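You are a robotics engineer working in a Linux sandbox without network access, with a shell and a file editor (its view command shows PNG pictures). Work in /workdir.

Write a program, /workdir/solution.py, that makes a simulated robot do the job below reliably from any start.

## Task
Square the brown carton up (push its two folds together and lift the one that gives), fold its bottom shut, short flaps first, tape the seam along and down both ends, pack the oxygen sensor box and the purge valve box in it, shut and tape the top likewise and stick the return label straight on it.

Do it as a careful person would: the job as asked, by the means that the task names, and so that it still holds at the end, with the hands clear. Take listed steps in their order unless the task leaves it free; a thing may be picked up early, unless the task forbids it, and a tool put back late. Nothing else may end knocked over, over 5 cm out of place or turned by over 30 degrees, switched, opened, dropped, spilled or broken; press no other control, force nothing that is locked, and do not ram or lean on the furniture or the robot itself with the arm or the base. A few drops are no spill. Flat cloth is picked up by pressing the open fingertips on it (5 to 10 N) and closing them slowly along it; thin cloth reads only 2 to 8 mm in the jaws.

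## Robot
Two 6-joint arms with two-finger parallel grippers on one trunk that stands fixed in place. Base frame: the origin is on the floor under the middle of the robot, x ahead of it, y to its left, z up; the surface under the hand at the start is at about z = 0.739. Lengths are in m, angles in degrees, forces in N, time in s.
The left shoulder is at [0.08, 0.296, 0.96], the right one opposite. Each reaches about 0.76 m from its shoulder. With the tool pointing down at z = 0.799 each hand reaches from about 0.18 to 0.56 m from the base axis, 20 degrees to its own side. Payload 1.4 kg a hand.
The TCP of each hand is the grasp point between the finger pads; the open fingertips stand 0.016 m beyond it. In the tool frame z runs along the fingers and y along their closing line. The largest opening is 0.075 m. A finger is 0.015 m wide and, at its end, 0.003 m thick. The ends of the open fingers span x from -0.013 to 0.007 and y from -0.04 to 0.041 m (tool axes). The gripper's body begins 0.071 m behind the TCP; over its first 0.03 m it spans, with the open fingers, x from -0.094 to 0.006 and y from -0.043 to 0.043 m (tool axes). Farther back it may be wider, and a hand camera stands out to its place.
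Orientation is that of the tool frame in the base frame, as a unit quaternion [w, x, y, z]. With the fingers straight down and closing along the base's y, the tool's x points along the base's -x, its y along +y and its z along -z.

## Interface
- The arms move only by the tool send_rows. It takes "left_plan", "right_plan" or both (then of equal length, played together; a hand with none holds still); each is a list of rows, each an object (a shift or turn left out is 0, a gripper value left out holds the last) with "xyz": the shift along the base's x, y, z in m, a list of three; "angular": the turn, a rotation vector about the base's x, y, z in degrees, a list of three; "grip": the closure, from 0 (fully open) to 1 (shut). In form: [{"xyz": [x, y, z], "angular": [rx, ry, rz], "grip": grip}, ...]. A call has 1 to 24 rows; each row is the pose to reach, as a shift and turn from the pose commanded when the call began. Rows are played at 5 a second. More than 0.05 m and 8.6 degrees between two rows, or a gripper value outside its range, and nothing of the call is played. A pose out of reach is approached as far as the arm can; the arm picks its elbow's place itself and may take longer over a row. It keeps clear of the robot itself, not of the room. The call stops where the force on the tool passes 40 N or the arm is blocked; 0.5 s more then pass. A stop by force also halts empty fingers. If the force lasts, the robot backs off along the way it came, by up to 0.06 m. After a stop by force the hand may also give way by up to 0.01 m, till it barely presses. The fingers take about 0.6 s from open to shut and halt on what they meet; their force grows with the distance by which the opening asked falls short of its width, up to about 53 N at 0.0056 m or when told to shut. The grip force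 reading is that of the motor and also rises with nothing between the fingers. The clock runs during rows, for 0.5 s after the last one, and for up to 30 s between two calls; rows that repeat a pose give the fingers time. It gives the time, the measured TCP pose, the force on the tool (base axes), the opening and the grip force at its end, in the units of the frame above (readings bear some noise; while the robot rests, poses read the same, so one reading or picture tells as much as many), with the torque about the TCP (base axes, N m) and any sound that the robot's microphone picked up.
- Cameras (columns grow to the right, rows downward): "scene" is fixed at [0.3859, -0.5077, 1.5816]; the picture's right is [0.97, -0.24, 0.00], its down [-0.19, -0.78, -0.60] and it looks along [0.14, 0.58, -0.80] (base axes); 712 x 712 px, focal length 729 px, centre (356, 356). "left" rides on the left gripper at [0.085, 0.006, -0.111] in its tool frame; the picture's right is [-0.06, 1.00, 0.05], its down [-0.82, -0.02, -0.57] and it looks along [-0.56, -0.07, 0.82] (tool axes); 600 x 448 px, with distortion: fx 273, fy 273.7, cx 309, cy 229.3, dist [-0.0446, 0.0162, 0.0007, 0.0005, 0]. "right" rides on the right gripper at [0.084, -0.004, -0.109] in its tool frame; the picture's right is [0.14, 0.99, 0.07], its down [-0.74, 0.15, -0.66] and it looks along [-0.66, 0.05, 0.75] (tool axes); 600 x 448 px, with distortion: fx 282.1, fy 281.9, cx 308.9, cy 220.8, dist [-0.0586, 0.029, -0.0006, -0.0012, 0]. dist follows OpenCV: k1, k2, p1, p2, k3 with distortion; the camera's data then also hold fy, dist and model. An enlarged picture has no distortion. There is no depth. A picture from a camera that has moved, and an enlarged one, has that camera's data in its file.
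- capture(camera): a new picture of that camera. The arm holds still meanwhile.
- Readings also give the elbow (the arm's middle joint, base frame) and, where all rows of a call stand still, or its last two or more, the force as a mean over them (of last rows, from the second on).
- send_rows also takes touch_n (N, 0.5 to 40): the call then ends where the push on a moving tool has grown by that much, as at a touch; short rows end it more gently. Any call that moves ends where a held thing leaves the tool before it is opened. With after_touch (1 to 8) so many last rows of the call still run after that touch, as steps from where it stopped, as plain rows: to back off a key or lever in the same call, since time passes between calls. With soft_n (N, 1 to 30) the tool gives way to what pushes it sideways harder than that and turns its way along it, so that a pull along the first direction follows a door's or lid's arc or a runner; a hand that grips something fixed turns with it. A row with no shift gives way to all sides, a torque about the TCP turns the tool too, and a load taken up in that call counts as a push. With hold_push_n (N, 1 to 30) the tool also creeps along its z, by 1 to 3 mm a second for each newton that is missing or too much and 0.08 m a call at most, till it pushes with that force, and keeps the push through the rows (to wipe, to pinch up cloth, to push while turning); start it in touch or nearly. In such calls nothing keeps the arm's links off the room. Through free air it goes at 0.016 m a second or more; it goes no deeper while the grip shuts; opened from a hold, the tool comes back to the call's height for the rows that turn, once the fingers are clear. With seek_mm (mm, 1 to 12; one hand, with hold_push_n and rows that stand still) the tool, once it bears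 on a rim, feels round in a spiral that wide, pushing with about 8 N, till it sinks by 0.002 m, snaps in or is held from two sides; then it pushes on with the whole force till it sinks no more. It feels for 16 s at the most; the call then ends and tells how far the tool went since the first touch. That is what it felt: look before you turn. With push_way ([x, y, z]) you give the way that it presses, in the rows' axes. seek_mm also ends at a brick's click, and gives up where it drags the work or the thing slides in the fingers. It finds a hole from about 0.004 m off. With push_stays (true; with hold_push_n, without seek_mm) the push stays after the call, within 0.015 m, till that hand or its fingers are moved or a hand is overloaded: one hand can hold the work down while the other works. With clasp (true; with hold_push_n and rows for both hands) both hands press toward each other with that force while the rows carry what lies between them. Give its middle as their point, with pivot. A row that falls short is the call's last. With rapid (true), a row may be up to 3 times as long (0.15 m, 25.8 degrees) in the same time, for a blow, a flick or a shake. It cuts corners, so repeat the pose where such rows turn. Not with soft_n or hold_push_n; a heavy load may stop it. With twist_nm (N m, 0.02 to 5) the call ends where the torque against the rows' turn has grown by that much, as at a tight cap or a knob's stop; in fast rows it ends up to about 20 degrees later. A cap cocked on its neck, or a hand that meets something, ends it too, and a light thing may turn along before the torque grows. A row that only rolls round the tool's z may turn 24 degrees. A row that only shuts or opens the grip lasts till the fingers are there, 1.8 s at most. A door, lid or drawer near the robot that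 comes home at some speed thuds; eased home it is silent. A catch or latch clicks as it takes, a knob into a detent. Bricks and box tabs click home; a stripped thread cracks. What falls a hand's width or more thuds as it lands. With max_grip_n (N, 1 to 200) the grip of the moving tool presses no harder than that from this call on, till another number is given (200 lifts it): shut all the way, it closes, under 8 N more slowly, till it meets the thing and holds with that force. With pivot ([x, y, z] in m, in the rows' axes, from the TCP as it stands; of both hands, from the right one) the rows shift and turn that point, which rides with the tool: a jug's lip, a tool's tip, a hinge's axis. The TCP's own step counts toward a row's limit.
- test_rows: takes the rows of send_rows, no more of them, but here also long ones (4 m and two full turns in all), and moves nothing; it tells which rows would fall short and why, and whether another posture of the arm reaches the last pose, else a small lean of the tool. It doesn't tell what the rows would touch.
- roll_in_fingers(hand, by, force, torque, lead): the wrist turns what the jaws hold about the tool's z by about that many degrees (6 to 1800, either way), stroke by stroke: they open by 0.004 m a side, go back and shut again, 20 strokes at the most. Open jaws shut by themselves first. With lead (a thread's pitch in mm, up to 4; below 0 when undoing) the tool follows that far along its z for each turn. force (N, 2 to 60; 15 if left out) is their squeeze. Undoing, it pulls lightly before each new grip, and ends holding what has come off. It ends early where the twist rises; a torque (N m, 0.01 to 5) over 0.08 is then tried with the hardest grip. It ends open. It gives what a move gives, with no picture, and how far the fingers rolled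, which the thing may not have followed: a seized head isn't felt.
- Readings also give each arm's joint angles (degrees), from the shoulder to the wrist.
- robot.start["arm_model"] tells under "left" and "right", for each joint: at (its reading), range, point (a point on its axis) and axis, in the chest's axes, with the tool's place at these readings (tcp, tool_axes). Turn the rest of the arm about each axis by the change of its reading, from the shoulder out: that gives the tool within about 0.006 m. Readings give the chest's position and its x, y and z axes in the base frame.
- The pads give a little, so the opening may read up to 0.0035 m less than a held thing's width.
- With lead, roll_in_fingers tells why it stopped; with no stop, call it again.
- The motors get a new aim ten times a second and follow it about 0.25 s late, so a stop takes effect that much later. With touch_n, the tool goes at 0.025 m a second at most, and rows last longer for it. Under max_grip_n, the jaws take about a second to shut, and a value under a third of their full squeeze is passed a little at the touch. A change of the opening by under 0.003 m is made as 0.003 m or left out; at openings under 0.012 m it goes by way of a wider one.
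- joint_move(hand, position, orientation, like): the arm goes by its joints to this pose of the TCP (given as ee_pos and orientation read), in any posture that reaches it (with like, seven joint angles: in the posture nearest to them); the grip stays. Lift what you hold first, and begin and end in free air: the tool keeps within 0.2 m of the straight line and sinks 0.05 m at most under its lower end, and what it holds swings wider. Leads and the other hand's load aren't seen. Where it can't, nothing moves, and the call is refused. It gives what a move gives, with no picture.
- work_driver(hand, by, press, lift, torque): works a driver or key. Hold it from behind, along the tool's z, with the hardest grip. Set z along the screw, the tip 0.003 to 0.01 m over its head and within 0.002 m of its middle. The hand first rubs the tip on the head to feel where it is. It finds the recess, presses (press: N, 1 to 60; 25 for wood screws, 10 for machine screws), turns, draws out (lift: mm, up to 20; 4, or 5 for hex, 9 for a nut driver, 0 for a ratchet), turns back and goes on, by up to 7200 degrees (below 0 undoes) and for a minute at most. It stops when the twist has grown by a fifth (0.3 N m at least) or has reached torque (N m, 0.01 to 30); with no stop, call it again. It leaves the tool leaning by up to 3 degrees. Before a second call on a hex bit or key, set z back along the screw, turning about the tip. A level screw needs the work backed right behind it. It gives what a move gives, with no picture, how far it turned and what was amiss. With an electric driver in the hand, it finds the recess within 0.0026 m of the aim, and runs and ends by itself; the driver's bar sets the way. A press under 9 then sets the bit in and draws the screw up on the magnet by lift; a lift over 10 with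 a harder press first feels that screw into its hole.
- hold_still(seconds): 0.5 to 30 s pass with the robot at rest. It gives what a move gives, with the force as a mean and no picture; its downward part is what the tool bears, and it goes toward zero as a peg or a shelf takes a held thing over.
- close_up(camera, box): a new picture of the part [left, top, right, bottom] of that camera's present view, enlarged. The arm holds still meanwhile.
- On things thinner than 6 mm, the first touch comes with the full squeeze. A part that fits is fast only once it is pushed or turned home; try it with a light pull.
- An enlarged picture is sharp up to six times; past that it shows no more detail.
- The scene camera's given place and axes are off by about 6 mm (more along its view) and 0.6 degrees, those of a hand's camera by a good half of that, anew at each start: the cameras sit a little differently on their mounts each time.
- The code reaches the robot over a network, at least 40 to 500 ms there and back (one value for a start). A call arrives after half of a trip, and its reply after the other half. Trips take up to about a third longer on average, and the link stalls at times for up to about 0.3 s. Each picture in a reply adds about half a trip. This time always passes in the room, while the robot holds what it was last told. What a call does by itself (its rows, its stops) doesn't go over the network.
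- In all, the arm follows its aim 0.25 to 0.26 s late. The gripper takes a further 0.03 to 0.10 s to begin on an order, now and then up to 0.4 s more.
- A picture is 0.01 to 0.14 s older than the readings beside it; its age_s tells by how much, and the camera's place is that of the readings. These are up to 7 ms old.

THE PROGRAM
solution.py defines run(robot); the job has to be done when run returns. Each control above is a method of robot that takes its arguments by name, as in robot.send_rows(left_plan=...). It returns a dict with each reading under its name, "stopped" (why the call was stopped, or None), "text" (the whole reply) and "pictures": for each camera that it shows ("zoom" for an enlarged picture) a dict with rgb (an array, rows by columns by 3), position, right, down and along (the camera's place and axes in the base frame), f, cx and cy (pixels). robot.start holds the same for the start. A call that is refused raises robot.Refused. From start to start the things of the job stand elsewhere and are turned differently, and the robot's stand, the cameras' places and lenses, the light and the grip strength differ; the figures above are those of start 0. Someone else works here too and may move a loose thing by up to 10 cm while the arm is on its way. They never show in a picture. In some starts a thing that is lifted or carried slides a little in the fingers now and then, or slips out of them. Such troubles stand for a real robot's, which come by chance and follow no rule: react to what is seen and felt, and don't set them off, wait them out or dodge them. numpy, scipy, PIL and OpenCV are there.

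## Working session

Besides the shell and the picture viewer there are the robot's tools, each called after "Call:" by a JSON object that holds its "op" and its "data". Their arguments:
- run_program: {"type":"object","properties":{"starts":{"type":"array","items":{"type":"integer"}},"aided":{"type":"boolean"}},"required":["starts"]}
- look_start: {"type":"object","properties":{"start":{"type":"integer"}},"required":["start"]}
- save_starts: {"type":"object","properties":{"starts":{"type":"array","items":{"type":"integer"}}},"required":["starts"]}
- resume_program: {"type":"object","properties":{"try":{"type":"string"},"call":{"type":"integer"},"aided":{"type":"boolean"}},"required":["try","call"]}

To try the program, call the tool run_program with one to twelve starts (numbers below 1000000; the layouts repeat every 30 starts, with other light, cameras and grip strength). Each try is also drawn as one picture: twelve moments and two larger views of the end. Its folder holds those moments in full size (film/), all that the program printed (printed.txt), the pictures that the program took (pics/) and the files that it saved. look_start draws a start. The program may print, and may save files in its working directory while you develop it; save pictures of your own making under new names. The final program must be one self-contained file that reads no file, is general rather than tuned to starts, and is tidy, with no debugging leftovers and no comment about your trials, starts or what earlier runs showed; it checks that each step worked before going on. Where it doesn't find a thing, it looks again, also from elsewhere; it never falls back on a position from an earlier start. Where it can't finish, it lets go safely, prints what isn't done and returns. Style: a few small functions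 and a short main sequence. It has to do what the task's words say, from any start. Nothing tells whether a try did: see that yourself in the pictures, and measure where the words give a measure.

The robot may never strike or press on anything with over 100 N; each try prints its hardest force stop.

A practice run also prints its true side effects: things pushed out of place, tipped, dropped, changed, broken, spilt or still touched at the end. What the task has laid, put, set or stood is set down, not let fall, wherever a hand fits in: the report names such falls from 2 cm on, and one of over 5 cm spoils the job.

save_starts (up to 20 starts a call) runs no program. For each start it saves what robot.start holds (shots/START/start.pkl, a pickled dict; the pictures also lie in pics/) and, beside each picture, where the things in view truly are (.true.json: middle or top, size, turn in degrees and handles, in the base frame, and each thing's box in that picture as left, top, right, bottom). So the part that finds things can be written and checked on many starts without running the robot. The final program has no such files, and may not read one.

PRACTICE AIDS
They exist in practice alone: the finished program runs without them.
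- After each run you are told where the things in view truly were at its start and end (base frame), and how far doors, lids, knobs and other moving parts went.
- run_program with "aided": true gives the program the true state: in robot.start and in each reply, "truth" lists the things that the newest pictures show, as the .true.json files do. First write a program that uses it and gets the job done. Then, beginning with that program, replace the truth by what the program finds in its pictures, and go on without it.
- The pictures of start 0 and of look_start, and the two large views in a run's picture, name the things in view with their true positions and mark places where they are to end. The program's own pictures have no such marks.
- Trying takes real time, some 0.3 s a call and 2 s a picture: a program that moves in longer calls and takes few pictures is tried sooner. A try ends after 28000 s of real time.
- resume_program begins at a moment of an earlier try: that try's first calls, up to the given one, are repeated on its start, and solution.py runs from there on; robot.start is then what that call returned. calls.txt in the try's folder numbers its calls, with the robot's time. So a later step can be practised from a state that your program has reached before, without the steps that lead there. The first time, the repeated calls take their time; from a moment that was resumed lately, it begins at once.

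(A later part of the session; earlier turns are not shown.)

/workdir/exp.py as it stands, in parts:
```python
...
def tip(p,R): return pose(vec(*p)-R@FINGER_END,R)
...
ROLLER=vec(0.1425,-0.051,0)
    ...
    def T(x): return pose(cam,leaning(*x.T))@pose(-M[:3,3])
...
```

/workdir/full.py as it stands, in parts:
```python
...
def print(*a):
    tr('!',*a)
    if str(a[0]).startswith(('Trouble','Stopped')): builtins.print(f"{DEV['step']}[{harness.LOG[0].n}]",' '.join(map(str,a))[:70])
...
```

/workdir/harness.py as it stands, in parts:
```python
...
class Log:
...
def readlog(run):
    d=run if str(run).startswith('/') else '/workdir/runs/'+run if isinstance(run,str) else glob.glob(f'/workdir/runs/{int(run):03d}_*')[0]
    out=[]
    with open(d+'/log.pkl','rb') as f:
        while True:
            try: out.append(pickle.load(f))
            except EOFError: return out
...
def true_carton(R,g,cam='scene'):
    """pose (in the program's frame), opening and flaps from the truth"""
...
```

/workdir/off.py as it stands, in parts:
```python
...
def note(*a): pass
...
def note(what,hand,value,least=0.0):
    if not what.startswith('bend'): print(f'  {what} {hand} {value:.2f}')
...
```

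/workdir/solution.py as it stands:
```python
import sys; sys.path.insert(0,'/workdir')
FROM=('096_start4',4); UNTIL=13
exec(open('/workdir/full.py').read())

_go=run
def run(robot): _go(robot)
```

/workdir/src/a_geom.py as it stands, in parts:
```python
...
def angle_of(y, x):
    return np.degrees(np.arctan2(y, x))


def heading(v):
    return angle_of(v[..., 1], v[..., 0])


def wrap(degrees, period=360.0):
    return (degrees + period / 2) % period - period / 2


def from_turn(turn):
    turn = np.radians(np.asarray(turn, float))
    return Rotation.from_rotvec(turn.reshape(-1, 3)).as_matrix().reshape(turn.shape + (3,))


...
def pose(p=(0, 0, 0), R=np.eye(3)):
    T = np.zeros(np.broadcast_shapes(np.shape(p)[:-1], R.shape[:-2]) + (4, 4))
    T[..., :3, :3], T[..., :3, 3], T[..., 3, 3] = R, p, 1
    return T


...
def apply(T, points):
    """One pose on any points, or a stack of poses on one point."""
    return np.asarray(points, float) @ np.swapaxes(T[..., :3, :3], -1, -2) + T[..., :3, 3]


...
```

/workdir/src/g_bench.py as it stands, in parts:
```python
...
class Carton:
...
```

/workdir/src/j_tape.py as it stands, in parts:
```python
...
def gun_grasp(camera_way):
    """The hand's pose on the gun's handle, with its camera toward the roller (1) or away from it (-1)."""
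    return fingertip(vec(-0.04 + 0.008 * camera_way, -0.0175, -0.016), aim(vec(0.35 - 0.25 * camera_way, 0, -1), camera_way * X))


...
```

```bash
cd /workdir && cat full.py off.py xp.py && python3 - <<'E'
exec(open('/workdir/off.py').read())
L=harness.readlog('097_start4')
for l in L:
    if l['n'] in (213,218):
        t=l['reply']['truth']; t=t['things'] if isinstance(t,dict) else t
        print(l['n'],[x for x in t if 'gun' in x['name']]); print(l['reply']['text'][:700])
E
```

```text
# development wrapper for whole runs; exec'd by solution.py after FROM, UNTIL are set
import harness,dev,time,pickle,traceback,builtins,glob,shutil
harness.load(globals()); _NAMES=NAMES; exec(open('/workdir/exp.py').read()); TRUE=NAMES; NAMES=_NAMES
TRACE=open('trace.txt','a'); DEV['step']=0
def tr(*a): builtins.print(f"{DEV['step']}[{harness.LOG[0].n}]",*a,file=TRACE,flush=True)
def print(*a):
    tr('!',*a)
    if str(a[0]).startswith(('Trouble','Stopped')): builtins.print(f"{DEV['step']}[{harness.LOG[0].n}]",' '.join(map(str,a))[:70])
harness.print=lambda *a:tr('!',*a)
exec(open('/workdir/costs.py').read())
def ints(a): return ' '.join('%d'%x for x in np.round(a))
def carton_state(guess=False):
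    R=DEV['R']
    try:
        e=DEV['B'].carton; t=canon(Carton(*harness.true_carton(R,globals(),None)),e); d=difference(t.frame,e.frame)
        return f"off {ints(d[:3]*1000)}, {ints(d[3:])} op {t.opening:.0f} fl {ints(t.flaps[:4])}"+(f" / {e.opening:.0f} fl {ints(e.flaps[:4])}" if guess else '')
    except Exception as x: return f"at {ints(1000*e.frame[:3,3])} {heading(e.frame[:3,0]):.0f} op {e.opening:.0f} fl {ints(e.flaps)}" if guess else ''
def thing_off(k,frame):
    R=DEV['R']; t=R.truth and R.fresh.get(TRUE[k])
    if not t: return ''
    d=inv(frame)@R.mem['W']@pose(t['centre'],rot(Z,t['yaw']+90*(k=='label'))); return f"{k} off {ints(1000*d[:3,3])}, {wrap(heading(d[:3,0]),180):.0f} tilt {t['tilt']}"
def caller():
    f=sys._getframe(); out=[]
    while f:
        n=f.f_code.co_filename
        if '/src/' in n and not n.endswith('b_arm.py') and f.f_code.co_name not in('<lambda>','<listcomp>','attempt','run'): out.append(f'{f.f_code.co_name}:{f.f_lineno}')
        f=f.f_back
    return '<'.join(out[:2])
def each_call(name,r):
    if 'B' not in DEV or name=='capture': return
    B=DEV['B']; A=B.arms
    tr('.',caller(),carton_state(),'|',' ; '.join(ints(1000*(a.tip()-apply(a.goal,a.end)))+' F '+ints(a.force) for h in HANDS for a in [noted(A[h],r)]),
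       *[thing_off(k,noted(A[h],r).at()@inv(g)) for h,(k,g) in B.loads.items()],r.get('heard',''))
def noted(a,r): b=Arm.__new__(Arm); b.__dict__.update(a.__dict__); b.note(r); return b
def after(cls,name,then):
    f=getattr(cls,name)
    def g(*a,**k): r=f(*a,**k); then(r,*a); return r
    setattr(cls,name,g)
def begun(r,B,*a):
    R=DEV['R']; DEV['B']=B; dev.saveviews(sys._getframe(2).f_locals['views'],R.truth)
    if R.truth:
        c=R.truth['brown carton']; R.mem['C']=C=B.carton.front(); R.mem['W']=C@inv(pose([*c['centre'][:2],c['foot_top_z'][0]],rot(Z,harness.true_yaw(R))))
        tr('calibrated',(1000*(C[:3,3]-[*c['centre'][:2],c['foot_top_z'][0]])).round(),turn_of(R.mem['W'][:3,:3]).round(1))
after(Bench,'__init__',begun)
after(Bench,'find',lambda r,B,k,*a:tr('found',k,'%.2f'%DEV['share'],thing_off(k,B.things[k][0])))
after(Bench,'see_carton',lambda r,B,*a:tr('seen %.2f'%DEV['share'],carton_state(True)))
after(View,'__init__',lambda r,s,*a:'B' in DEV and pickle.dump(({k:x for k,x in s.__dict__.items() if k not in('tones','maps')},plain(DEV['B']),DEV['R'].truth and DEV['R'].fresh),open(f"view_{DEV['R'].n}.pkl",'wb')))
def shares(f):
    def g(*a,**k):
        r=f(*a,**k); n=DEV['R'].n,f,isinstance(a[1],str) and a[1]; DEV['share']=max(r[0],DEV['share']) if DEV.get('at')==n else r[0]; DEV['at']=n; return r
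    return g
match_thing,match_carton=shares(match_thing),shares(match_carton)
def plain(B): return {k:(v.__dict__ if k in('carton','spots') else v) for k,v in B.__dict__.items() if k!='arms'}
def revive(d,A):
    B=Bench.__new__(Bench); B.__dict__.update(d); B.arms=A; B.carton=Carton(**d['carton']); B.spots=Spots.__new__(Spots); B.spots.__dict__.update(d.get('spots',{})); return B
_run,_attempt=run,attempt
def attempt(B,step):
    k=DEV['step']=[s for _,s in ALL].index(step)
    pickle.dump((DEV['R'].n,plain(B),{h:a.__dict__ for h,a in B.arms.items()}),open(f'step_{k}.pkl','wb')); tr('STEP',ALL[k][0])
    _attempt(B,step)
    pickle.dump((DEV['R'].n,plain(B),{h:a.__dict__ for h,a in B.arms.items()}),open(f'step_{k+1}.pkl','wb'))
ALL=STEPS; STEPS=ALL[FROM[1] if FROM else 0:UNTIL]
def run(robot):
    global survey,Arms
    t0=time.time(); shutil.copytree('/workdir/src','src',dirs_exist_ok=True)
    if FROM:
        n,d,arms=pickle.load(open(f'/workdir/runs/{FROM[0]}/step_{FROM[1]}.pkl','rb')); R,A=harness.begin(robot,globals(),FROM[0],n)
        for h in A: A[h].__dict__.update(arms[h]); A[h].note(R.start)
        B=DEV['B']=revive(d,A); survey=lambda arms:B
    else: R,A=harness.begin(robot,globals())
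    DEV['R']=R; Arms=lambda robot:A; R.hook=each_call
    try:
        if FROM and 'prepare' in globals(): prepare(B)
        _run(R)
    except Exception: tr('!',traceback.format_exc()); builtins.print(traceback.format_exc()[-300:])
    builtins.print('calls',R.n,'%.0f s real'%(time.time()-t0))
import sys,types; sys.path.insert(0,'/workdir')
import harness,dev; harness.load(globals()); exec(open('/workdir/exp.py').read())
def note(*a): pass
def fake(carton,things={}):
    arms={h:types.SimpleNamespace(hand=h,goal=tool_pose(h,vec(40*SIDE[h],-20,100,60,0,0)),width=0.0,held=()) for h in HANDS}
    return Bench(arms,0.74,carton.at_height(0.74),dict(things))
def lying(x,y,a,t=0,flaps=np.zeros(8),opening=90): return Carton(pose((x,y,0.9),rot(Z,a)@rot(X,t)),opening,flaps).at_height(0.74)
def layout(s):
    T=dev.truth(s); c=T.get('brown carton')
    if not c: return None
    things={k:(pose((*t['centre'][:2],0.74+t['size'][2]/2),rot(Z,t['yaw'])),np.array(t['size'])/2) for k,n in dict(blue='oxygen sensor box',green='purge valve box',feeder='label feeder',gun='red tape gun').items() for t in [T.get(n)] if t}
    return c['centre'][0],c['centre'][1],c['yaw'],things
class FakeRobot:
    """plays rows without physics"""
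    def __init__(s,start): s.start=start; s.r=dict(start); s.n=0; s.T={h:read_pose(start,h) for h in HANDS}; harness.LOG[0]=s
    def send_rows(s,**k):
        s.n+=1
        for h in HANDS:
            if h+'_plan' in k:
                a=s.A[h]; T=inv(a.stand)@a.goal; q=solve_joints(h,T)[0]; f=link_frames(h,q); T=tool_pose(h,q-a.zero-joint_give(weight_torques(f)+a.burden(f),a.way))
                s.r[h+'_ee_pos']=T[:3,3]; s.r[h+'_orientation']=np.roll(Rotation.from_matrix(T[:3,:3]).as_quat(),1)
                if 'grip' in k[h+'_plan'][-1]: s.r[h+'_grip_width']=max(0.002,0.075*(1-k[h+'_plan'][-1]['grip']))
        return dict(s.r,stopped=None,text='')
    def hold_still(s,**k): s.n+=1; return dict(s.r)
def dry(run,n):
    L=[l for l in harness.readlog(run) if l['n']<=n]; st=[l['reply'] for l in L if 'left_ee_pos' in l['reply']][-1]
    R=FakeRobot(st); A=R.A=Arms(R)
    for h in A: A[h].__dict__.update(L[-1]['arms'][h]); A[h].note(st)
    R.mem=L[-1]['mem']; R.truth={}
    for l in L: harness.Log.note(R,l['reply'])
    W=R.mem['W']; things={k:(W@pose(t['centre'],rot(Z,t['yaw'])),np.array(t['size'])/2) for k,n in dict(blue='oxygen sensor box',green='purge valve box',feeder='label feeder',label='return label',gun='red tape gun').items() for t in [R.truth.get(n)] if t}
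    return R,A,Bench(A,R.mem['C'][2,3],Carton(*harness.true_carton(R,globals(),None)),things)
def note(what,hand,value,least=0.0):
    if not what.startswith('bend'): print(f'  {what} {hand} {value:.2f}')
def cached(s):
    vs,T,C,W,raw=pickle.load(open(f'/workdir/cache/{s}.pkl','rb')); out=[]
    for d in vs:
        v=View.__new__(View); v.__dict__.update(d); out.append(v); v.maps={}; v.tones=np.log(cv2.GaussianBlur(v.rgb,(0,0),0.7).astype(np.float32)+60)
    true={k:(W@pose(t['centre'],rot(Z,t['yaw'])),np.array(t['size'])/2) for k,n in dict(NAMES,leaflet='leaflet').items() for t in [T.get(n) or dev.truth(s).get(n)] if t}
    return out,true,C,raw
CACHED=(0,1,2,3,4,5,7,8,9,10,11,14,15,16,18)
_cached=cached
def cached(s,balance=True):
    vs,true,C,raw=_cached(s)
    for v in vs: v.cast=np.zeros(3,np.float32)
    if balance: balance_colours({h:types.SimpleNamespace() for h in HANDS},vs,C)
    return vs,true,C,raw
# experiments from any call: exec after RUN, CALL, STEP are set; define act(B,A,R)
import sys; sys.path.insert(0,'/workdir')
FROM=None; UNTIL=0
exec(open('/workdir/full.py').read())
def run(robot):
    n,d,arms=pickle.load(open(f'/workdir/runs/{RUN}/step_{STEP}.pkl','rb')); R,A=harness.begin(robot,globals(),RUN,CALL)
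    B=DEV['B']=revive(d,A); DEV['R']=R; DEV['step']=STEP; shutil.copytree('/workdir/src','src',dirs_exist_ok=True)
    B.carton=canon(Carton(*harness.true_carton(R,globals(),None)),B.carton); R.hook=each_call
    try: act(B,A,R)
    except Exception: tr('!',traceback.format_exc()[-400:])
213 [{'name': 'red tape gun', 'centre': [0.56, -0.27, 1.008], 'size': [0.307, 0.125, 0.058], 'yaw': 101.0, 'tilt': 94, 'foot_top_z': [0.844, 1.171], 'handles': [[0.554, -0.273, 1.103]]}]
t: 479.0
left_ee_pos: [0.4267, -0.0897, 0.9244]
left_orientation: [0.314, 0.428, 0.828, -0.181]
left_wrist_force: [0.1, 0.3, 23.1]
left_wrist_torque: [-0.15, -0.19, 0.03]
left_grip_width: 0.0298
left_grasp_force: 0.1
left_joint angles: [44.7, 32.2, 0.0, 83.4, 22.6, 81.5, -6.8]
left_elbow: [0.1739, 0.1869, 1.183]
right_ee_pos: [0.5623, -0.2584, 1.0319]
right_orientation: [0.594, -0.15, 0.743, 0.27]
right_wrist_force: [7.3, -5.7, -3.9]
right_wrist_torque: [-0.86, -0.5, 0.09]
right_grip_width: 0.0217
right_grasp_force: 50.8
right_joint angles: [-8.8, 13.4, 0.0, 114.3, -25.8, 46.0, 4.7]
right_elbow: [0.1399, -0.3121, 1.2169]
right joints allow a turn about the tool's z of: [100.0, -130.0]
chest 
218 [{'name': 'red tape gun', 'centre': [0.49, -0.173, 1.081], 'size': [0.307, 0.125, 0.058], 'yaw': -37.0, 'tilt': 94, 'foot_top_z': [0.917, 1.245], 'handles': [[0.466, -0.148, 1.169]]}]
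t: 487.5
left_ee_pos: [0.4268, -0.0898, 0.9244]
left_orientation: [0.314, 0.428, 0.828, -0.181]
left_wrist_force: [1.5, -1.0, 22.2]
left_wrist_torque: [-0.2, -0.08, 0.04]
left_grip_width: 0.0298
left_grasp_force: 0.1
left_joint angles: [44.7, 32.2, 0.0, 83.4, 22.5, 81.5, -6.8]
left_elbow: [0.1739, 0.1869, 1.183]
right_ee_pos: [0.4844, -0.1554, 1.0966]
right_orientation: [0.629, -0.272, 0.715, 0.134]
right_wrist_force: [1.8, -2.0, 2.3]
right_wrist_torque: [-0.06, 0.15, 0.06]
right_grip_width: 0.0217
right_grasp_force: 51.0
right_joint angles: [12.8, -9.9, 0.0, 122.5, -12.1, 70.3, -12.4]
right_elbow: [0.0349, -0.3059, 1.22]
right joints allow a turn about the tool's z of: [130.0, -100.0]
chest
```

```bash
cd /workdir && cat > gy.py <<'E'
"""gy.py run a b: true roller in the true carton's face frame"""
exec(open('/workdir/off.py').read())
L=harness.readlog(sys.argv[1]); R=types.SimpleNamespace(truth={}); h0=None
def ints(a): return ' '.join('%4d'%x for x in np.round(a))
for l in L:
    harness.Log.note(R,l['reply']); R.mem=l['mem']; t=getattr(R,'fresh',{}).get('red tape gun')
    if t and t['tilt']==0 and h0 is None: h0=rot(Z,-t['yaw'])@(np.array(t['handles'][0])-t['centre'])
    if int(sys.argv[2])<=l['n']<=int(sys.argv[3]) and 'left_ee_pos' in l['reply'] and t:
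        c=Carton(*harness.true_carton(R,globals(),None)); F=c.frame.copy()
        if F[2,2]<0: F=F@pose(0*X,rot(X,180))
        if F[1,0]>0: F=F@pose(0*X,rot(Z,180))
        face=Carton(F,90,np.full(8,90.)).face()
        a=Arm.__new__(Arm); a.__dict__.update(l['arms']['right']); a.note(l['reply']); W=R.mem['W']
        G=a.at()@inv(gun_grasp(1)); R0=(inv(W)@G)[:3,:3]
        def res(w):
            M=from_turn(w)@R0; flat=np.hypot(M[0,0],M[1,0])
            return np.r_[(M@h0-(np.array(t['handles'][0])-t['centre']))*2000,2*(np.degrees(np.arccos(M[2,2]))-t['tilt']),2*wrap(heading(M[:,0])-t['yaw'],180)*min(1,10*flat),w*0.1]
        s=least_squares(res,np.zeros(3)); T=inv(face)@W@pose(t['centre'],from_turn(s.x)@R0)
        print(l['n'],'goal',ints(1000*apply(inv(face)@a.goal,a.end)),'| read',ints(1000*apply(inv(face),a.tip())),'| true',ints(1000*apply(T,ROLLER)),'axis',ints(np.degrees(T[[0,2],2])),'raise %.0f'%angle_of(-T[2,0],T[0,0]),'| F',ints((a.force+4.4*Z)@face[:3,:3]),'fit %.0f'%s.cost,l['reply'].get('heard',''))
E
python3 gy.py 064_start0 206 224; echo; python3 gy.py 097_start4 211 230; echo; python3 gy.py 071_start0 435 454; grep -n "^LONG\|^BOARD" src/*.py
```

```text
206 goal  131    4  -45 | read  137    2  -50 | true  139    0  -49 axis   -2    0 raise -98 | F    3   -2   -1 fit 0 
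207 goal  131    4  -44 | read  137    2  -50 | true  139   -1  -49 axis   -3    0 raise -98 | F    7   -1   -1 fit 0 
208 goal  131    4  -96 | read  136    3  -99 | true  138   -2  -98 axis   -5   -1 raise -98 | F    5    1    2 fit 2 rip
209 goal  131    4  -96 | read  135    2 -102 | true  139   -1 -100 axis   -3    0 raise -98 | F    2   -1   -1 fit 0 
210 goal  107    3 -118 | read  104    3 -121 | true  106   -1 -119 axis   -2   -1 raise -85 | F    2   -1    0 fit 0 
211 goal  107    3 -118 | read  102    7 -117 | true  106    6 -115 axis   -1   -2 raise -85 | F    1    0   -7 fit 1 rip
212 goal   56    2 -116 | read   58    1 -116 | true   63   -3 -115 axis   -3   -1 raise -79 | F    1   -2   -6 fit 1 rip, rip
213 goal   56    2 -116 | read   58    1 -116 | true   62   -3 -115 axis   -3   -1 raise -79 | F    3   -2   -7 fit 1 
214 goal   56    2 -116 | read   58    1 -116 | true   62   -3 -115 axis   -3   -1 raise -79 | F    2   -1   -7 fit 1 
215 goal   56    2 -116 | read   58    1 -116 | true   62   -3 -115 axis   -3   -1 raise -79 | F    2   -1   -6 fit 1 
216 goal   56    2 -116 | read   58    1 -116 | true   63   -3 -115 axis   -3   -1 raise -79 | F    2   -1   -6 fit 1 
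217 goal   56    2 -116 | read   58    1 -116 | true   63   -3 -115 axis   -3   -1 raise -79 | F    1   -1   -5 fit 1 
218 goal -116   -5 -117 | read -114   -5 -116 | true -109   -9 -115 axis   -2   -1 raise -74 | F    2    3   -3 fit 1 rip, rip, rip
219 goal -116   -5 -117 | read -115   -5 -117 | true -109   -8 -116 axis   -2   -1 raise -73 | F    1    3    3 fit 0 
220 goal -140   -6  -93 | read -142   -6  -94 | true -135   -9  -99 axis   -3   -1 raise -34 | F    0   -1   -2 fit 0 
221 goal -140   -6  -93 | read -138   -5  -94 | true -135  -10  -98 axis   -2   -1 raise -34 | F   -5    0   -2 fit 1 rip
222 goal -140   -6  -45 | read -138   -4  -47 | true -135   -6  -51 axis   -3   -1 raise -34 | F   -3    0   -2 fit 1 rip
223 goal -140    6  -60 | read -145    9  -55 | true -141   14  -53 axis   -1    0 raise 59 | F   -6    2    1 fit 1 snap
224 goal -180   -2 -153 | read -154   30 -122 | true -144   26 -124 axis   -5   -7 raise -53 | F    3    5    7 fit 1 

211 goal  155   -1  -50 | read  157    3  -47 | true  155   18  -48 axis    1   -4 raise 100 | F    4    2    2 fit 0 
212 goal  135   -1  -50 | read  137    3  -46 | true  136   17  -46 axis    3   -4 raise 99 | F    3    2    1 fit 3 
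213 goal  135   -1  -50 | read  137    2  -45 | true  134   20  -45 axis   -1   -4 raise 100 | F    9    3    1 fit 0 
214 goal  135   -1   -8 | read  136    1   -7 | true  138   15  -10 axis    2   -4 raise 98 | F    8    1   -2 fit 0 
215 goal  135   -1   -8 | read  135    1   -5 | true  136   17   -7 axis    1   -4 raise 99 | F    0   -2   -2 fit 0 
216 goal  111   -1   14 | read  108    1   17 | true  109   20   16 axis    0   -4 raise 85 | F    1    2    1 fit 1 
217 goal  111    1 -119 | read  108    4 -117 | true  108  -16 -115 axis    0    3 raise -85 | F    2   -3   -7 fit 1 rip
218 goal   60    1 -117 | read   64    2 -117 | true   66  -17 -115 axis   -1    4 raise -79 | F    3    0   -7 fit 1 
219 goal   60    1 -117 | read   63    1 -117 | true   64  -18 -115 axis   -1    4 raise -79 | F    1   -2   -7 fit 0 
220 goal   60    1 -117 | read   63    1 -117 | true   64  -18 -115 axis   -1    4 raise -79 | F    2   -1   -7 fit 0 
221 goal   60    0   12 | read   63   -1   12 | true   64   18   11 axis   -1   -4 raise 79 | F    2    2    6 fit 0 
222 goal   60    0   12 | read   63   -1   12 | true   64   18   11 axis   -1   -4 raise 79 | F    1    1    6 fit 0 
223 goal   60    0   12 | read   63   -1   12 | true   64   17   11 axis   -1   -4 raise 79 | F    2    2    5 fit 0 
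224 goal -112    1   12 | read -110    5   14 | true -108   24   10 axis    0   -4 raise 74 | F    1    0    5 fit 1 snap
225 goal -112   -1 -117 | read -113   -7 -121 | true -110  -25 -119 axis    1    4 raise -74 | F    0    0    1 fit 2 rip
226 goal -136   -1  -93 | read -139   -4  -95 | true -136  -21  -96 axis    3    3 raise -35 | F    0   -1   -3 fit 1 
227 goal -139    1  -12 | read -137    3   -7 | true -135   18   -7 axis    3   -2 raise 34 | F   -6    1    2 fit 1 
228 goal -140    1  -48 | read -136    1  -43 | true -134   16  -42 axis    3   -2 raise 34 | F   -6    0    2 fit 0 
229 goal -140    1  -48 | read -142    2  -46 | true -140   19  -46 axis    3   -3 raise 58 | F   -6    2    0 fit 1 
230 goal -165    1  -48 | read -168    1  -47 | true -166   18  -48 axis    2   -3 raise 50 | F    0    0    0 fit 1 

435 goal  156    0  -44 | read  154    0  -46 | true  153   -2  -37 axis   -1   -1 raise -99 | F   -2    3   -2 fit 0 
436 goal  135    0  -44 | read  139   -3  -49 | true  138   -4  -39 axis    0    0 raise -99 | F    3   -2    0 fit 1 
437 goal  135    0  -44 | read  138   -2  -48 | true  139   -6  -38 axis   -2   -1 raise -98 | F    6   -1    3 fit 0 rip
438 goal  136    0  -96 | read  138    0  -98 | true  136   -2  -89 axis    0   -1 raise -99 | F    5    0    3 fit 0 snap, rip
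439 goal  136    0  -96 | read  137    0  -99 | true  136   -2  -89 axis    0   -1 raise -99 | F    2   -1    1 fit 0 
440 goal  112    0 -118 | read  109   -3 -125 | true  113   -6 -115 axis    0    0 raise -84 | F    2   -3   -1 fit 0 
441 goal  112    0 -118 | read  108   -3 -124 | true  113   -6 -115 axis    0    0 raise -84 | F    1    0   -7 fit 0 rip
442 goal   60    0 -116 | read   63   -6 -124 | true   70   -9 -115 axis   -1    1 raise -78 | F    1   -1   -7 fit 1 rip
443 goal   60    0 -116 | read   63   -5 -124 | true   70   -9 -115 axis   -1    1 raise -78 | F    1   -2   -7 fit 1 
444 goal   60    0 -116 | read   63   -5 -124 | true   69   -8 -115 axis    0    0 raise -78 | F    1   -2   -8 fit 1 
445 goal   60    0 -116 | read   63   -5 -124 | true   70   -9 -115 axis   -1    1 raise -78 | F    1   -2   -7 fit 1 
446 goal   60    0 -116 | read   62   -5 -124 | true   70   -9 -115 axis   -1    1 raise -78 | F    1   -2   -5 fit 1 
447 goal   60    0 -116 | read   62   -5 -124 | true   68   -8 -115 axis    0    0 raise -78 | F    1    0   -8 fit 1 
448 goal -111    0 -116 | read -111   -5 -124 | true -103   -8 -115 axis    1    0 raise -74 | F    3    1   -6 fit 1 rip, rip, rip
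449 goal -111    0 -116 | read -111   -4 -123 | true -104   -8 -115 axis   -1    0 raise -74 | F    1    3    0 fit 0 
450 goal -135    0  -93 | read -144   -4  -93 | true -133   -8  -92 axis    1    0 raise -36 | F    5    4   -1 fit 1 
451 goal -135    0  -93 | read -143   -4  -92 | true -133   -8  -92 axis    1    0 raise -36 | F   -3    1   -1 fit 1 rip
452 goal -138    0  -51 | read -145   -4  -52 | true -133   -7  -51 axis   -1    0 raise -41 | F   -5    0   -2 fit 1 rip, snap, rip
453 goal -138   -1  -49 | read -148   -5  -57 | true -138   -8  -51 axis   -1    0 raise -59 | F   -6   -2    0 fit 2 snap
454 goal -163   -1  -50 | read -164   -1  -51 | true -154   -4  -46 axis   -1   -1 raise -49 | F    3    2    0 fit 1 
src/c2_shapes.py:5:BOARD, LONG, SHORT, DEEP, FLAP, SLOT = 0.0035, 0.24, 0.17, 0.101, 0.0865, 0.007
```

```bash
cd /workdir && cat src/e_fit.py src/g_bench.py
```

```text
# ------------------------------------------------- fitting shapes to pictures

def colour_map(view, colour):
    """From 0 to 1 for each pixel: how well it has that colour."""
    r, g, b = (np.log(cv2.GaussianBlur(view.rgb, (0, 0), 0.8).astype(np.float32) + 6) - view.cast).transpose(2, 0, 1)
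    margins = {"brown": (r - b - 0.3, 2 * (g - b - 0.1), 0.75 - r + g, 2 * (r - g + 0.02), r - 3.7),
               "blue": (b - r - 0.75, 2 * (b - g - 0.2)),
               "green": (g - r - 0.55, 2 * (g - b - 0.15)),
               "red": (r - b - 0.6, r - 2 * g + b),
               "white": (g - 5.15, 2 * (0.2 - r + b), 2 * (0.13 + r - b)),
               "pale": (g - 4.6, 3 * (0.12 - r + g), 3 * (r - b + 0.05)),
               "grey": (g - 3.9, 3 * (b - r - 0.05), 0.6 - b + r)}[colour]
    likeness = np.clip(0.5 + 4 * np.min(margins, axis=0), 0, 1)
    if colour in BOXES:
        for blob in cv2.findContours((likeness > 0.8).astype(np.uint8), cv2.RETR_EXTERNAL, cv2.CHAIN_APPROX_SIMPLE)[0]:
            cv2.fillConvexPoly(likeness, cv2.convexHull(blob), 1)
    return likeness


def robot_mask(view, arms):
    mask = np.zeros(view.rgb.shape[:2], np.uint8)
    for hand, arm in arms.items():
        for hull in arm_hulls(hand, view.joints[hand] + arm.zero, view.widths[hand])[:5 if hand == view.hand else None]:
            pixels = view.pixels(apply(arm.stand, hull))
            if pixels.min() > -5e3:
                cv2.fillConvexPoly(mask, cv2.convexHull(pixels.astype(np.int32)), 1)
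    return cv2.dilate(mask, np.ones((7, 7), np.uint8))


def sample(image, pixels, outside=0):
    x, y = np.asarray(pixels, np.float32).reshape(len(pixels), -1, 2).transpose(2, 0, 1)
    found = cv2.remap(image, x, y, cv2.INTER_LINEAR, borderValue=outside)
    return found.reshape(pixels.shape[:-1] + image.shape[2:])


def first_hits(blocks, origin, rays):
    """How far each ray gets before it meets a block, and which way the face there looks."""
    reach, facing = np.full(len(rays), np.inf), np.zeros((len(rays), 3))
    for T, half in blocks:
        start, along = apply(inv(T), origin), rays @ T[:3, :3] + 1e-12
        enter, leave = (-np.sign(along) * half - start) / along, (np.sign(along) * half - start) / along
        far = enter.max(1)
        hit = (far < leave.min(1)) & (far > 0) & (far < reach)
        reach[hit], facing[hit] = far[hit], T[:3, :3].T[enter.argmax(1)[hit]]
    return reach, facing


def outline(view, blocks, spacing):
    """Points on the blocks' outlines that the view shows: block, place on it, outward way in the picture, and
    whether something other than the blocks lies behind."""
    found = []
    for k, (T, half) in enumerate(blocks):
        eye = apply(inv(T), view.origin)
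        for a, b, c in ((0, 1, 2), (1, 2, 0), (2, 0, 1)):
            count = int(2 * half[a] / spacing)
            for sb, sc in ((1, 1), (1, -1), (-1, 1), (-1, -1)):
                if count and (sb * eye[b] > half[b]) != (sc * eye[c] > half[c]):
                    out = sb * np.eye(3)[b] + sc * np.eye(3)[c]
                    found += [np.r_[k, out + np.eye(3)[a] * ((2 * i + 1) / count - 1), T[:3, a], T[:3, :3] @ out]
                              for i in range(count)]
    found = np.array(found)
    index, local, along, out = found[:, 0].astype(int), found[:, 1:4], found[:, 4:7], found[:, 7:]
    sight = on_blocks(blocks, index, local) - view.origin
    across = np.cross(sight, along)
    across *= (np.sign(np.sum(across * out, 1)) * np.linalg.norm(sight, axis=1) / np.linalg.norm(across, axis=1))[:, None]
    (inner, inner_face), (outer, outer_face) = (first_hits(blocks, view.origin, sight + s * across) for s in (-0.003, 0.01))
    pixels = view.pixels(view.origin + sight)
    normals = view.pixels(view.origin + sight + 0.003 * across) - pixels
    tangents = view.pixels(view.origin + sight + 0.001 * along) - pixels + 1e-9
    sideways = tangents[:, ::-1] * (1, -1) / np.linalg.norm(tangents, axis=1, keepdims=True)
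    sideways *= np.sign(np.sum(sideways * normals, 1))[:, None]
    shown = (first_hits(blocks, view.origin, sight)[0] > 0.995) & (outer > 0.97)
    shown &= (outer > 1.05) | (abs(np.sum(inner_face * outer_face, 1)) < 0.9)
    return index[shown], local[shown], pixels[shown], sideways[shown], np.isinf(outer[shown])


def on_blocks(blocks, index, local):
    frames, halves = (np.array(parts)[index] for parts in zip(*blocks))
    return np.einsum("nij,nj->ni", frames[:, :3, :3], local * halves) + frames[:, :3, 3]


def find_edges(view, blocks, colour, reach, spacing=0.008):
    """Pairs points of the outline with the edges that the picture has within `reach` pixels of them."""
    index, local, pixels, sideways, alone = outline(view, blocks, spacing)
    if not len(index):
        return index, local, pixels, sideways, np.zeros(0, bool)
    steps = np.arange(-reach - 3, reach + 4)
    lines = pixels[:, None] + steps[:, None] * sideways[:, None]
    tones, own = sample(view.tones, lines), sample(view.coloured(colour), lines)
    hidden = sample(view.hidden, lines, 1) > 0
    change = np.linalg.norm(tones[:, 4:-2] - tones[:, 2:-4], axis=2)
    fitting = own[:, :-6] * np.where(alone[:, None], 1 - own[:, 6:], own[:, 6:]) * ~(hidden[:, :-6] | hidden[:, 6:])
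    peaks = np.pad((change[:, 1:-1] >= change[:, :-2]) & (change[:, 1:-1] > change[:, 2:]), ((0, 0), (1, 1)))
    score = peaks * (change > 0.06) * (fitting > 0.3) * np.sqrt(change) * fitting * (1 - 0.5 * abs(steps[3:-3]) / reach)
    rows, best = np.arange(len(index)), np.clip(score.argmax(1), 1, 2 * reach - 1)
    a, b, c = (change[rows, best + k] for k in (-1, 0, 1))
    offset = best - reach + np.clip((a - c) / (2 * (a - 2 * b + c) - 1e-9), -0.5, 0.5)
    seen = ~hidden[:, reach:reach + 7].any(1)
    return index[seen], local[seen], (pixels + offset[:, None] * sideways)[seen], sideways[seen], score[rows, best][seen] > 0


def edge_misses(views, edges, blocks):
    return np.concatenate([np.sum((view.pixels(on_blocks(blocks, index, local)) - at) * way, 1)[found]
                           for view, (index, local, at, way, found) in zip(views, edges)])


def fit_shape(views, shape, start, spread, colour, reaches=(16, 10, 6, 4, 3), spacing=0.008):
    """Moves the blocks shape(x) onto the edges in the views; gives x and the share of the outline that fits."""
    x = np.array(start, float)
    for reach in reaches:
        edges = [find_edges(view, shape(x), colour, reach, spacing) for view in views]
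        x = fit(lambda x: edge_misses(views, edges, shape(x)), start, spread, (reach / 2, reach / 4), x)
    return x, np.sum(abs(edge_misses(views, edges, shape(x))) < 2) / (5 + sum(len(edge[0]) for edge in edges))


# ------------------------------------------------- what is known of the work

NAMES = dict(green="purge valve box", blue="oxygen sensor box", gun="tape gun", label="return label")
SIDES = ((-0.4, 0, 1), (0.4, 0.3, 1), (-1, -0.3, 0.8))


class Carton:
    def __init__(self, frame, opening=2.0, flaps=np.zeros(8)):
        self.frame, self.opening, self.flaps = frame, opening, np.array(flaps, float)

    def blocks(self):
        return carton_blocks(self.frame, self.opening, self.flaps)

    def moved(self, frame):
        return Carton(frame, self.opening, self.flaps)

    def reversed(self):
        """The same carton with its other end as the one to work on."""
        return Carton(self.frame @ turned(X, 180), 180 - self.opening, self.flaps[[6, 5, 4, 7, 2, 1, 0, 3]])

    def tumbled(self):
        """The carton on each of the three other sides that it may roll onto."""
        return [self.moved(self.frame @ turned(X, angle)).at_height(self.lowest()) for angle in (90, 180, 270)]

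    def front(self):
        return self.frame @ inv(tube_middle(self.opening))

    def opened(self, opening):
        """The lying carton with its walls raised to that angle."""
        return Carton(self.front() @ tube_middle(opening), opening, self.flaps)

    def face(self):
        """The middle of the working end when it is shut: x along the seam, z outwards."""
        return self.frame @ turned(X, 90) @ pose((DEEP + BOARD) / 2 * Z)

    def folded(self, sides, angle):
        carton = self.moved(self.frame)
        carton.flaps[:4][list(sides)] = angle
        return carton

    def hinge(self, side, angle):
        return self.frame @ flap_frame(wall_frames(self.opening), -1, side, angle)

    def on_flap(self, side, angle, radius, off=0.0):
        """A point over the outside of a flap at the working end."""
        return apply(self.hinge(side, angle), (0, -radius, -BOARD / 2 - off))

    def balance(self):
        """Its centre of mass, in its own frame."""
        blocks = carton_blocks(np.eye(4), self.opening, self.flaps)
        return np.average([T[:3, 3] for T, _ in blocks], axis=0, weights=[half.prod() for _, half in blocks])

    def bulk(self):
        """One block around all of it, in its own frame."""
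        points = dots(carton_blocks(np.eye(4), self.opening, self.flaps))
        return pose((points.min(0) + points.max(0)) / 2), np.ptp(points, axis=0) / 2

    def lowest(self):
        return min(T[2, 3] - abs(T[2, :3]) @ half for T, half in self.blocks())

    def at_height(self, z):
        return self.moved(shifted(self.frame, (z - self.lowest()) * Z))


def match_carton(views, guess):
    """Fits the carton from a guess on: the share that fits and the carton."""
    def shaped(x):
        walls = Carton(nudged(guess.frame, x), guess.opening + x[4], guess.flaps).at_height(guess.lowest() + x[2])
        return Carton(walls.frame, walls.opening, guess.flaps + x[5:])

    flat, shut = guess.opening < 10, np.repeat(np.all(guess.flaps.reshape(2, 4) == 90, 1), 4)
    spread = np.r_[0.03, 0.03, 0.002, 10, 0.1 if flat or shut.any() else 10, np.where(shut | flat, 0.1, 3)]
    x, share = fit_shape(views, lambda x: shaped(x).blocks(), np.zeros(13), spread, "brown", (24, 16, 10, 6, 4, 3))
    x[2], x[5:] = 0, np.where(abs(x[5:]) < 6, 0, x[5:])
    return share, shaped(x)


def read_flaps(views, carton):
    """Tries the flaps of the working end at all angles and keeps those at which their edges show best."""
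    def support(side, angle):
        blocks = carton.folded([side], angle).blocks()
        edges = [find_edges(view, blocks, "brown", 3) for view in views]
        return np.sum(1 / (1 + (edge_misses(views, edges, blocks) / 2) ** 2)) - 0.35 * sum(len(edge[0]) for edge in edges) \
            - min(8, abs(angle - carton.flaps[side]))

    for side in (FRONT, BACK, LEFT, RIGHT):
        carton = carton.folded([side], max([carton.flaps[side], *range(0, 125, 4)], key=lambda angle: support(side, angle)))
    return carton


class Bench:
    """The table with the things on it, and the arms' ways between them."""

    def __init__(self, arms, front, edges):
        self.arms, self.level, self.edges = arms, front[2, 3], edges
        self.carton, self.things, self.homes, self.loads = Carton(front @ tube_middle(2)), {}, {}, {}

    def blocks(self, carton=None, without=()):
        table = (pose((0.75, -0.2, self.level - 0.05)), vec(0.55, 1, 0.05))
        gone = [*without, *(name for name, _ in self.loads.values())]
        return [table] + [block for name, block in self.things.items() if name not in gone] + (carton or self.carton).blocks()

    def inside(self, points):
        """How far points are from the table's nearest edge."""
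        return np.min([apply(inv(edge), points)[..., 0] for edge in self.edges], 0)

    def balls(self, hand, *poses):
        """The arm with what it holds, where it is or at all of these poses."""
        arm = self.arms[hand]
        middles, radii = arm_balls(hand, solve_joints(hand, np.array(poses or [arm.goal]))[0], arm.width, arm.held)
        return middles.reshape(-1, 3), np.tile(radii, len(middles))

    def go(self, hand, T, closure=None):
        arm = self.arms[hand]
        if solve_joints(hand, T)[1] < -8:
            raise Failed(f"the {hand} hand does not reach that far")
        way = plan_way(hand, arm.goal, T, self.blocks(), self.balls(OTHER[hand]), arm.width, arm.held)
        self.arms.move(0.22, 40, None if closure is None else {hand: closure}, **{hand: way})
        self.arms.settle(hand)

    def withdraw(self, *hands):
        """Lifts hands off what they press on and takes them out of the way."""
        for hand in hands:
            if self.arms[hand].push.any():
                self.arms.move(**{hand: self.arms[hand].goal})
                self.arms.move(**{hand: shifted(self.arms[hand].goal, 0.04 * Z)})
            self.go(hand, tool_pose(hand, vec(20 * SIDE[hand], -10, 100, 70, 0, 0)))

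    def turn_to(self, hand, point, side, distance):
        """Aims the hand's camera at a point, from that side of it as far as the arm can."""
        mount, blocks, other = self.arms[hand].mount, self.blocks(), self.balls(OTHER[hand])
        blocks = [(T, half + 0.02) for T, half in blocks]

        def cost(q):
            T = tool_pose(hand, q)
            sight = point - (T @ mount)[:, :3, 3]
            return risk(hand, T, blocks, other, 0.0, self.arms[hand].held, 0) + 30 * (length(sight) - distance) ** 2 \
                + 8 * (1 - np.sum((T @ mount)[:, :3, :3] @ unit((0, -0.3, 1)) * unit(sight), 1)) + (1 + unit(sight) @ unit(side))

        self.go(hand, tool_pose(hand, search(cost, (-80, -40, 30, -60, -75, -105), (80, 70, 150, 80, 75, 105))))

    def look(self, hand, point, side, distance=0.36):
        self.turn_to(hand, point, side, distance)
        return View(self.arms, hand)

    def find(self, name, hand, views, radius=0.2):
        """Finds a thing in the views, around where it was; else the hand looks for it from other sides."""
        frame, half = self.things[name]
        sectors = range(0, 360, 60) if name == "gun" else (-60, 0, 60)
        for side in [None] * bool(views) + list(SIDES):
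            views = views + [self.look(hand, frame[:3, 3], side)] if side else views
            share, *found = match_thing(views, name, frame, half)
            if share < 0.6:
                roughs = locate(views, *looks_of(name, half), frame, radius, sectors)[:3]
                share, *found = max((match_thing(views, name, rough, half) for rough in roughs), key=lambda match: match[0])
            if share > 0.52:
                self.things[name] = tuple(found)
                return
        raise Failed(f"the {NAMES[name]} is not to be seen")

    def see_carton(self, *others):
        """Looks how the carton lies: as it is thought to, or in one of the other ways. A surprise gets more looks."""
        views, guesses = [], [self.carton, *others]
        for side in SIDES:
            for hand in HANDS:
                self.turn_to(hand, self.carton.frame[:3, 3], vec(*side) + 0.5 * SIDE[hand] * Y, 0.4)
            views += [View(self.arms, hand) for hand in HANDS]
            matches = [match_carton(views, self.carton)]
            for guess in guesses if matches[0][0] < 0.65 else []:
                roughs = [guess.frame] + locate(views, "brown", [guess.bulk()], guess.frame, 0.25, (-60, 0, 60))
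                matches += [match_carton(views, guess.moved(rough)) for rough in roughs]
            carton = match_carton(views, max(matches, key=lambda match: match[0])[1])[1]
            share, carton = match_carton(views, read_flaps(views, carton) if carton.frame[2, 1] < -0.9 else carton)
            if share > 0.5 and (side == SIDES[-1] or abs(carton.flaps - self.carton.flaps).max() < 15):
                self.carton = carton
                return
        raise Failed("the carton is not to be seen")

    def reach_for(self, name, hand, plan, height, closure):
        """Brings the hand down on a thing, and follows if that has been moved meanwhile; gives the grasp."""
        for _ in range(4):
            grasp = plan()
            self.go(hand, shifted(self.things[name][0] @ grasp, height * Z), closure)
            self.find(name, hand, [View(self.arms, hand)])
            pick = self.things[name][0] @ grasp
            if close_to(self.arms[hand].goal, shifted(pick, height * Z), 0.012, 6):
                self.arms.move(0.08, **{hand: [shifted(pick, 0.8 * height * Z), pick]})
                return grasp
        raise Failed(f"the {NAMES[name]} is out of reach")

    def take(self, name, hand, grasp, width, force):
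        self.loads[hand] = name, grasp
        if abs(self.arms.grip(hand, 1, max_grip_n=force) - width) > 0.006:
            self.release(hand, self.things[name][0], 0.075)
            raise Failed(f"the hand did not get hold of the {NAMES[name]}")

    def release(self, hand, place, width):
        name = self.loads.pop(hand)[0]
        self.things[name] = place, self.things[name][1]
        self.arms[hand].carry()
        self.arms.move(**{hand: self.arms[hand].goal})
        self.arms.grip(hand, 1 - width / 0.075, max_grip_n=200)
```

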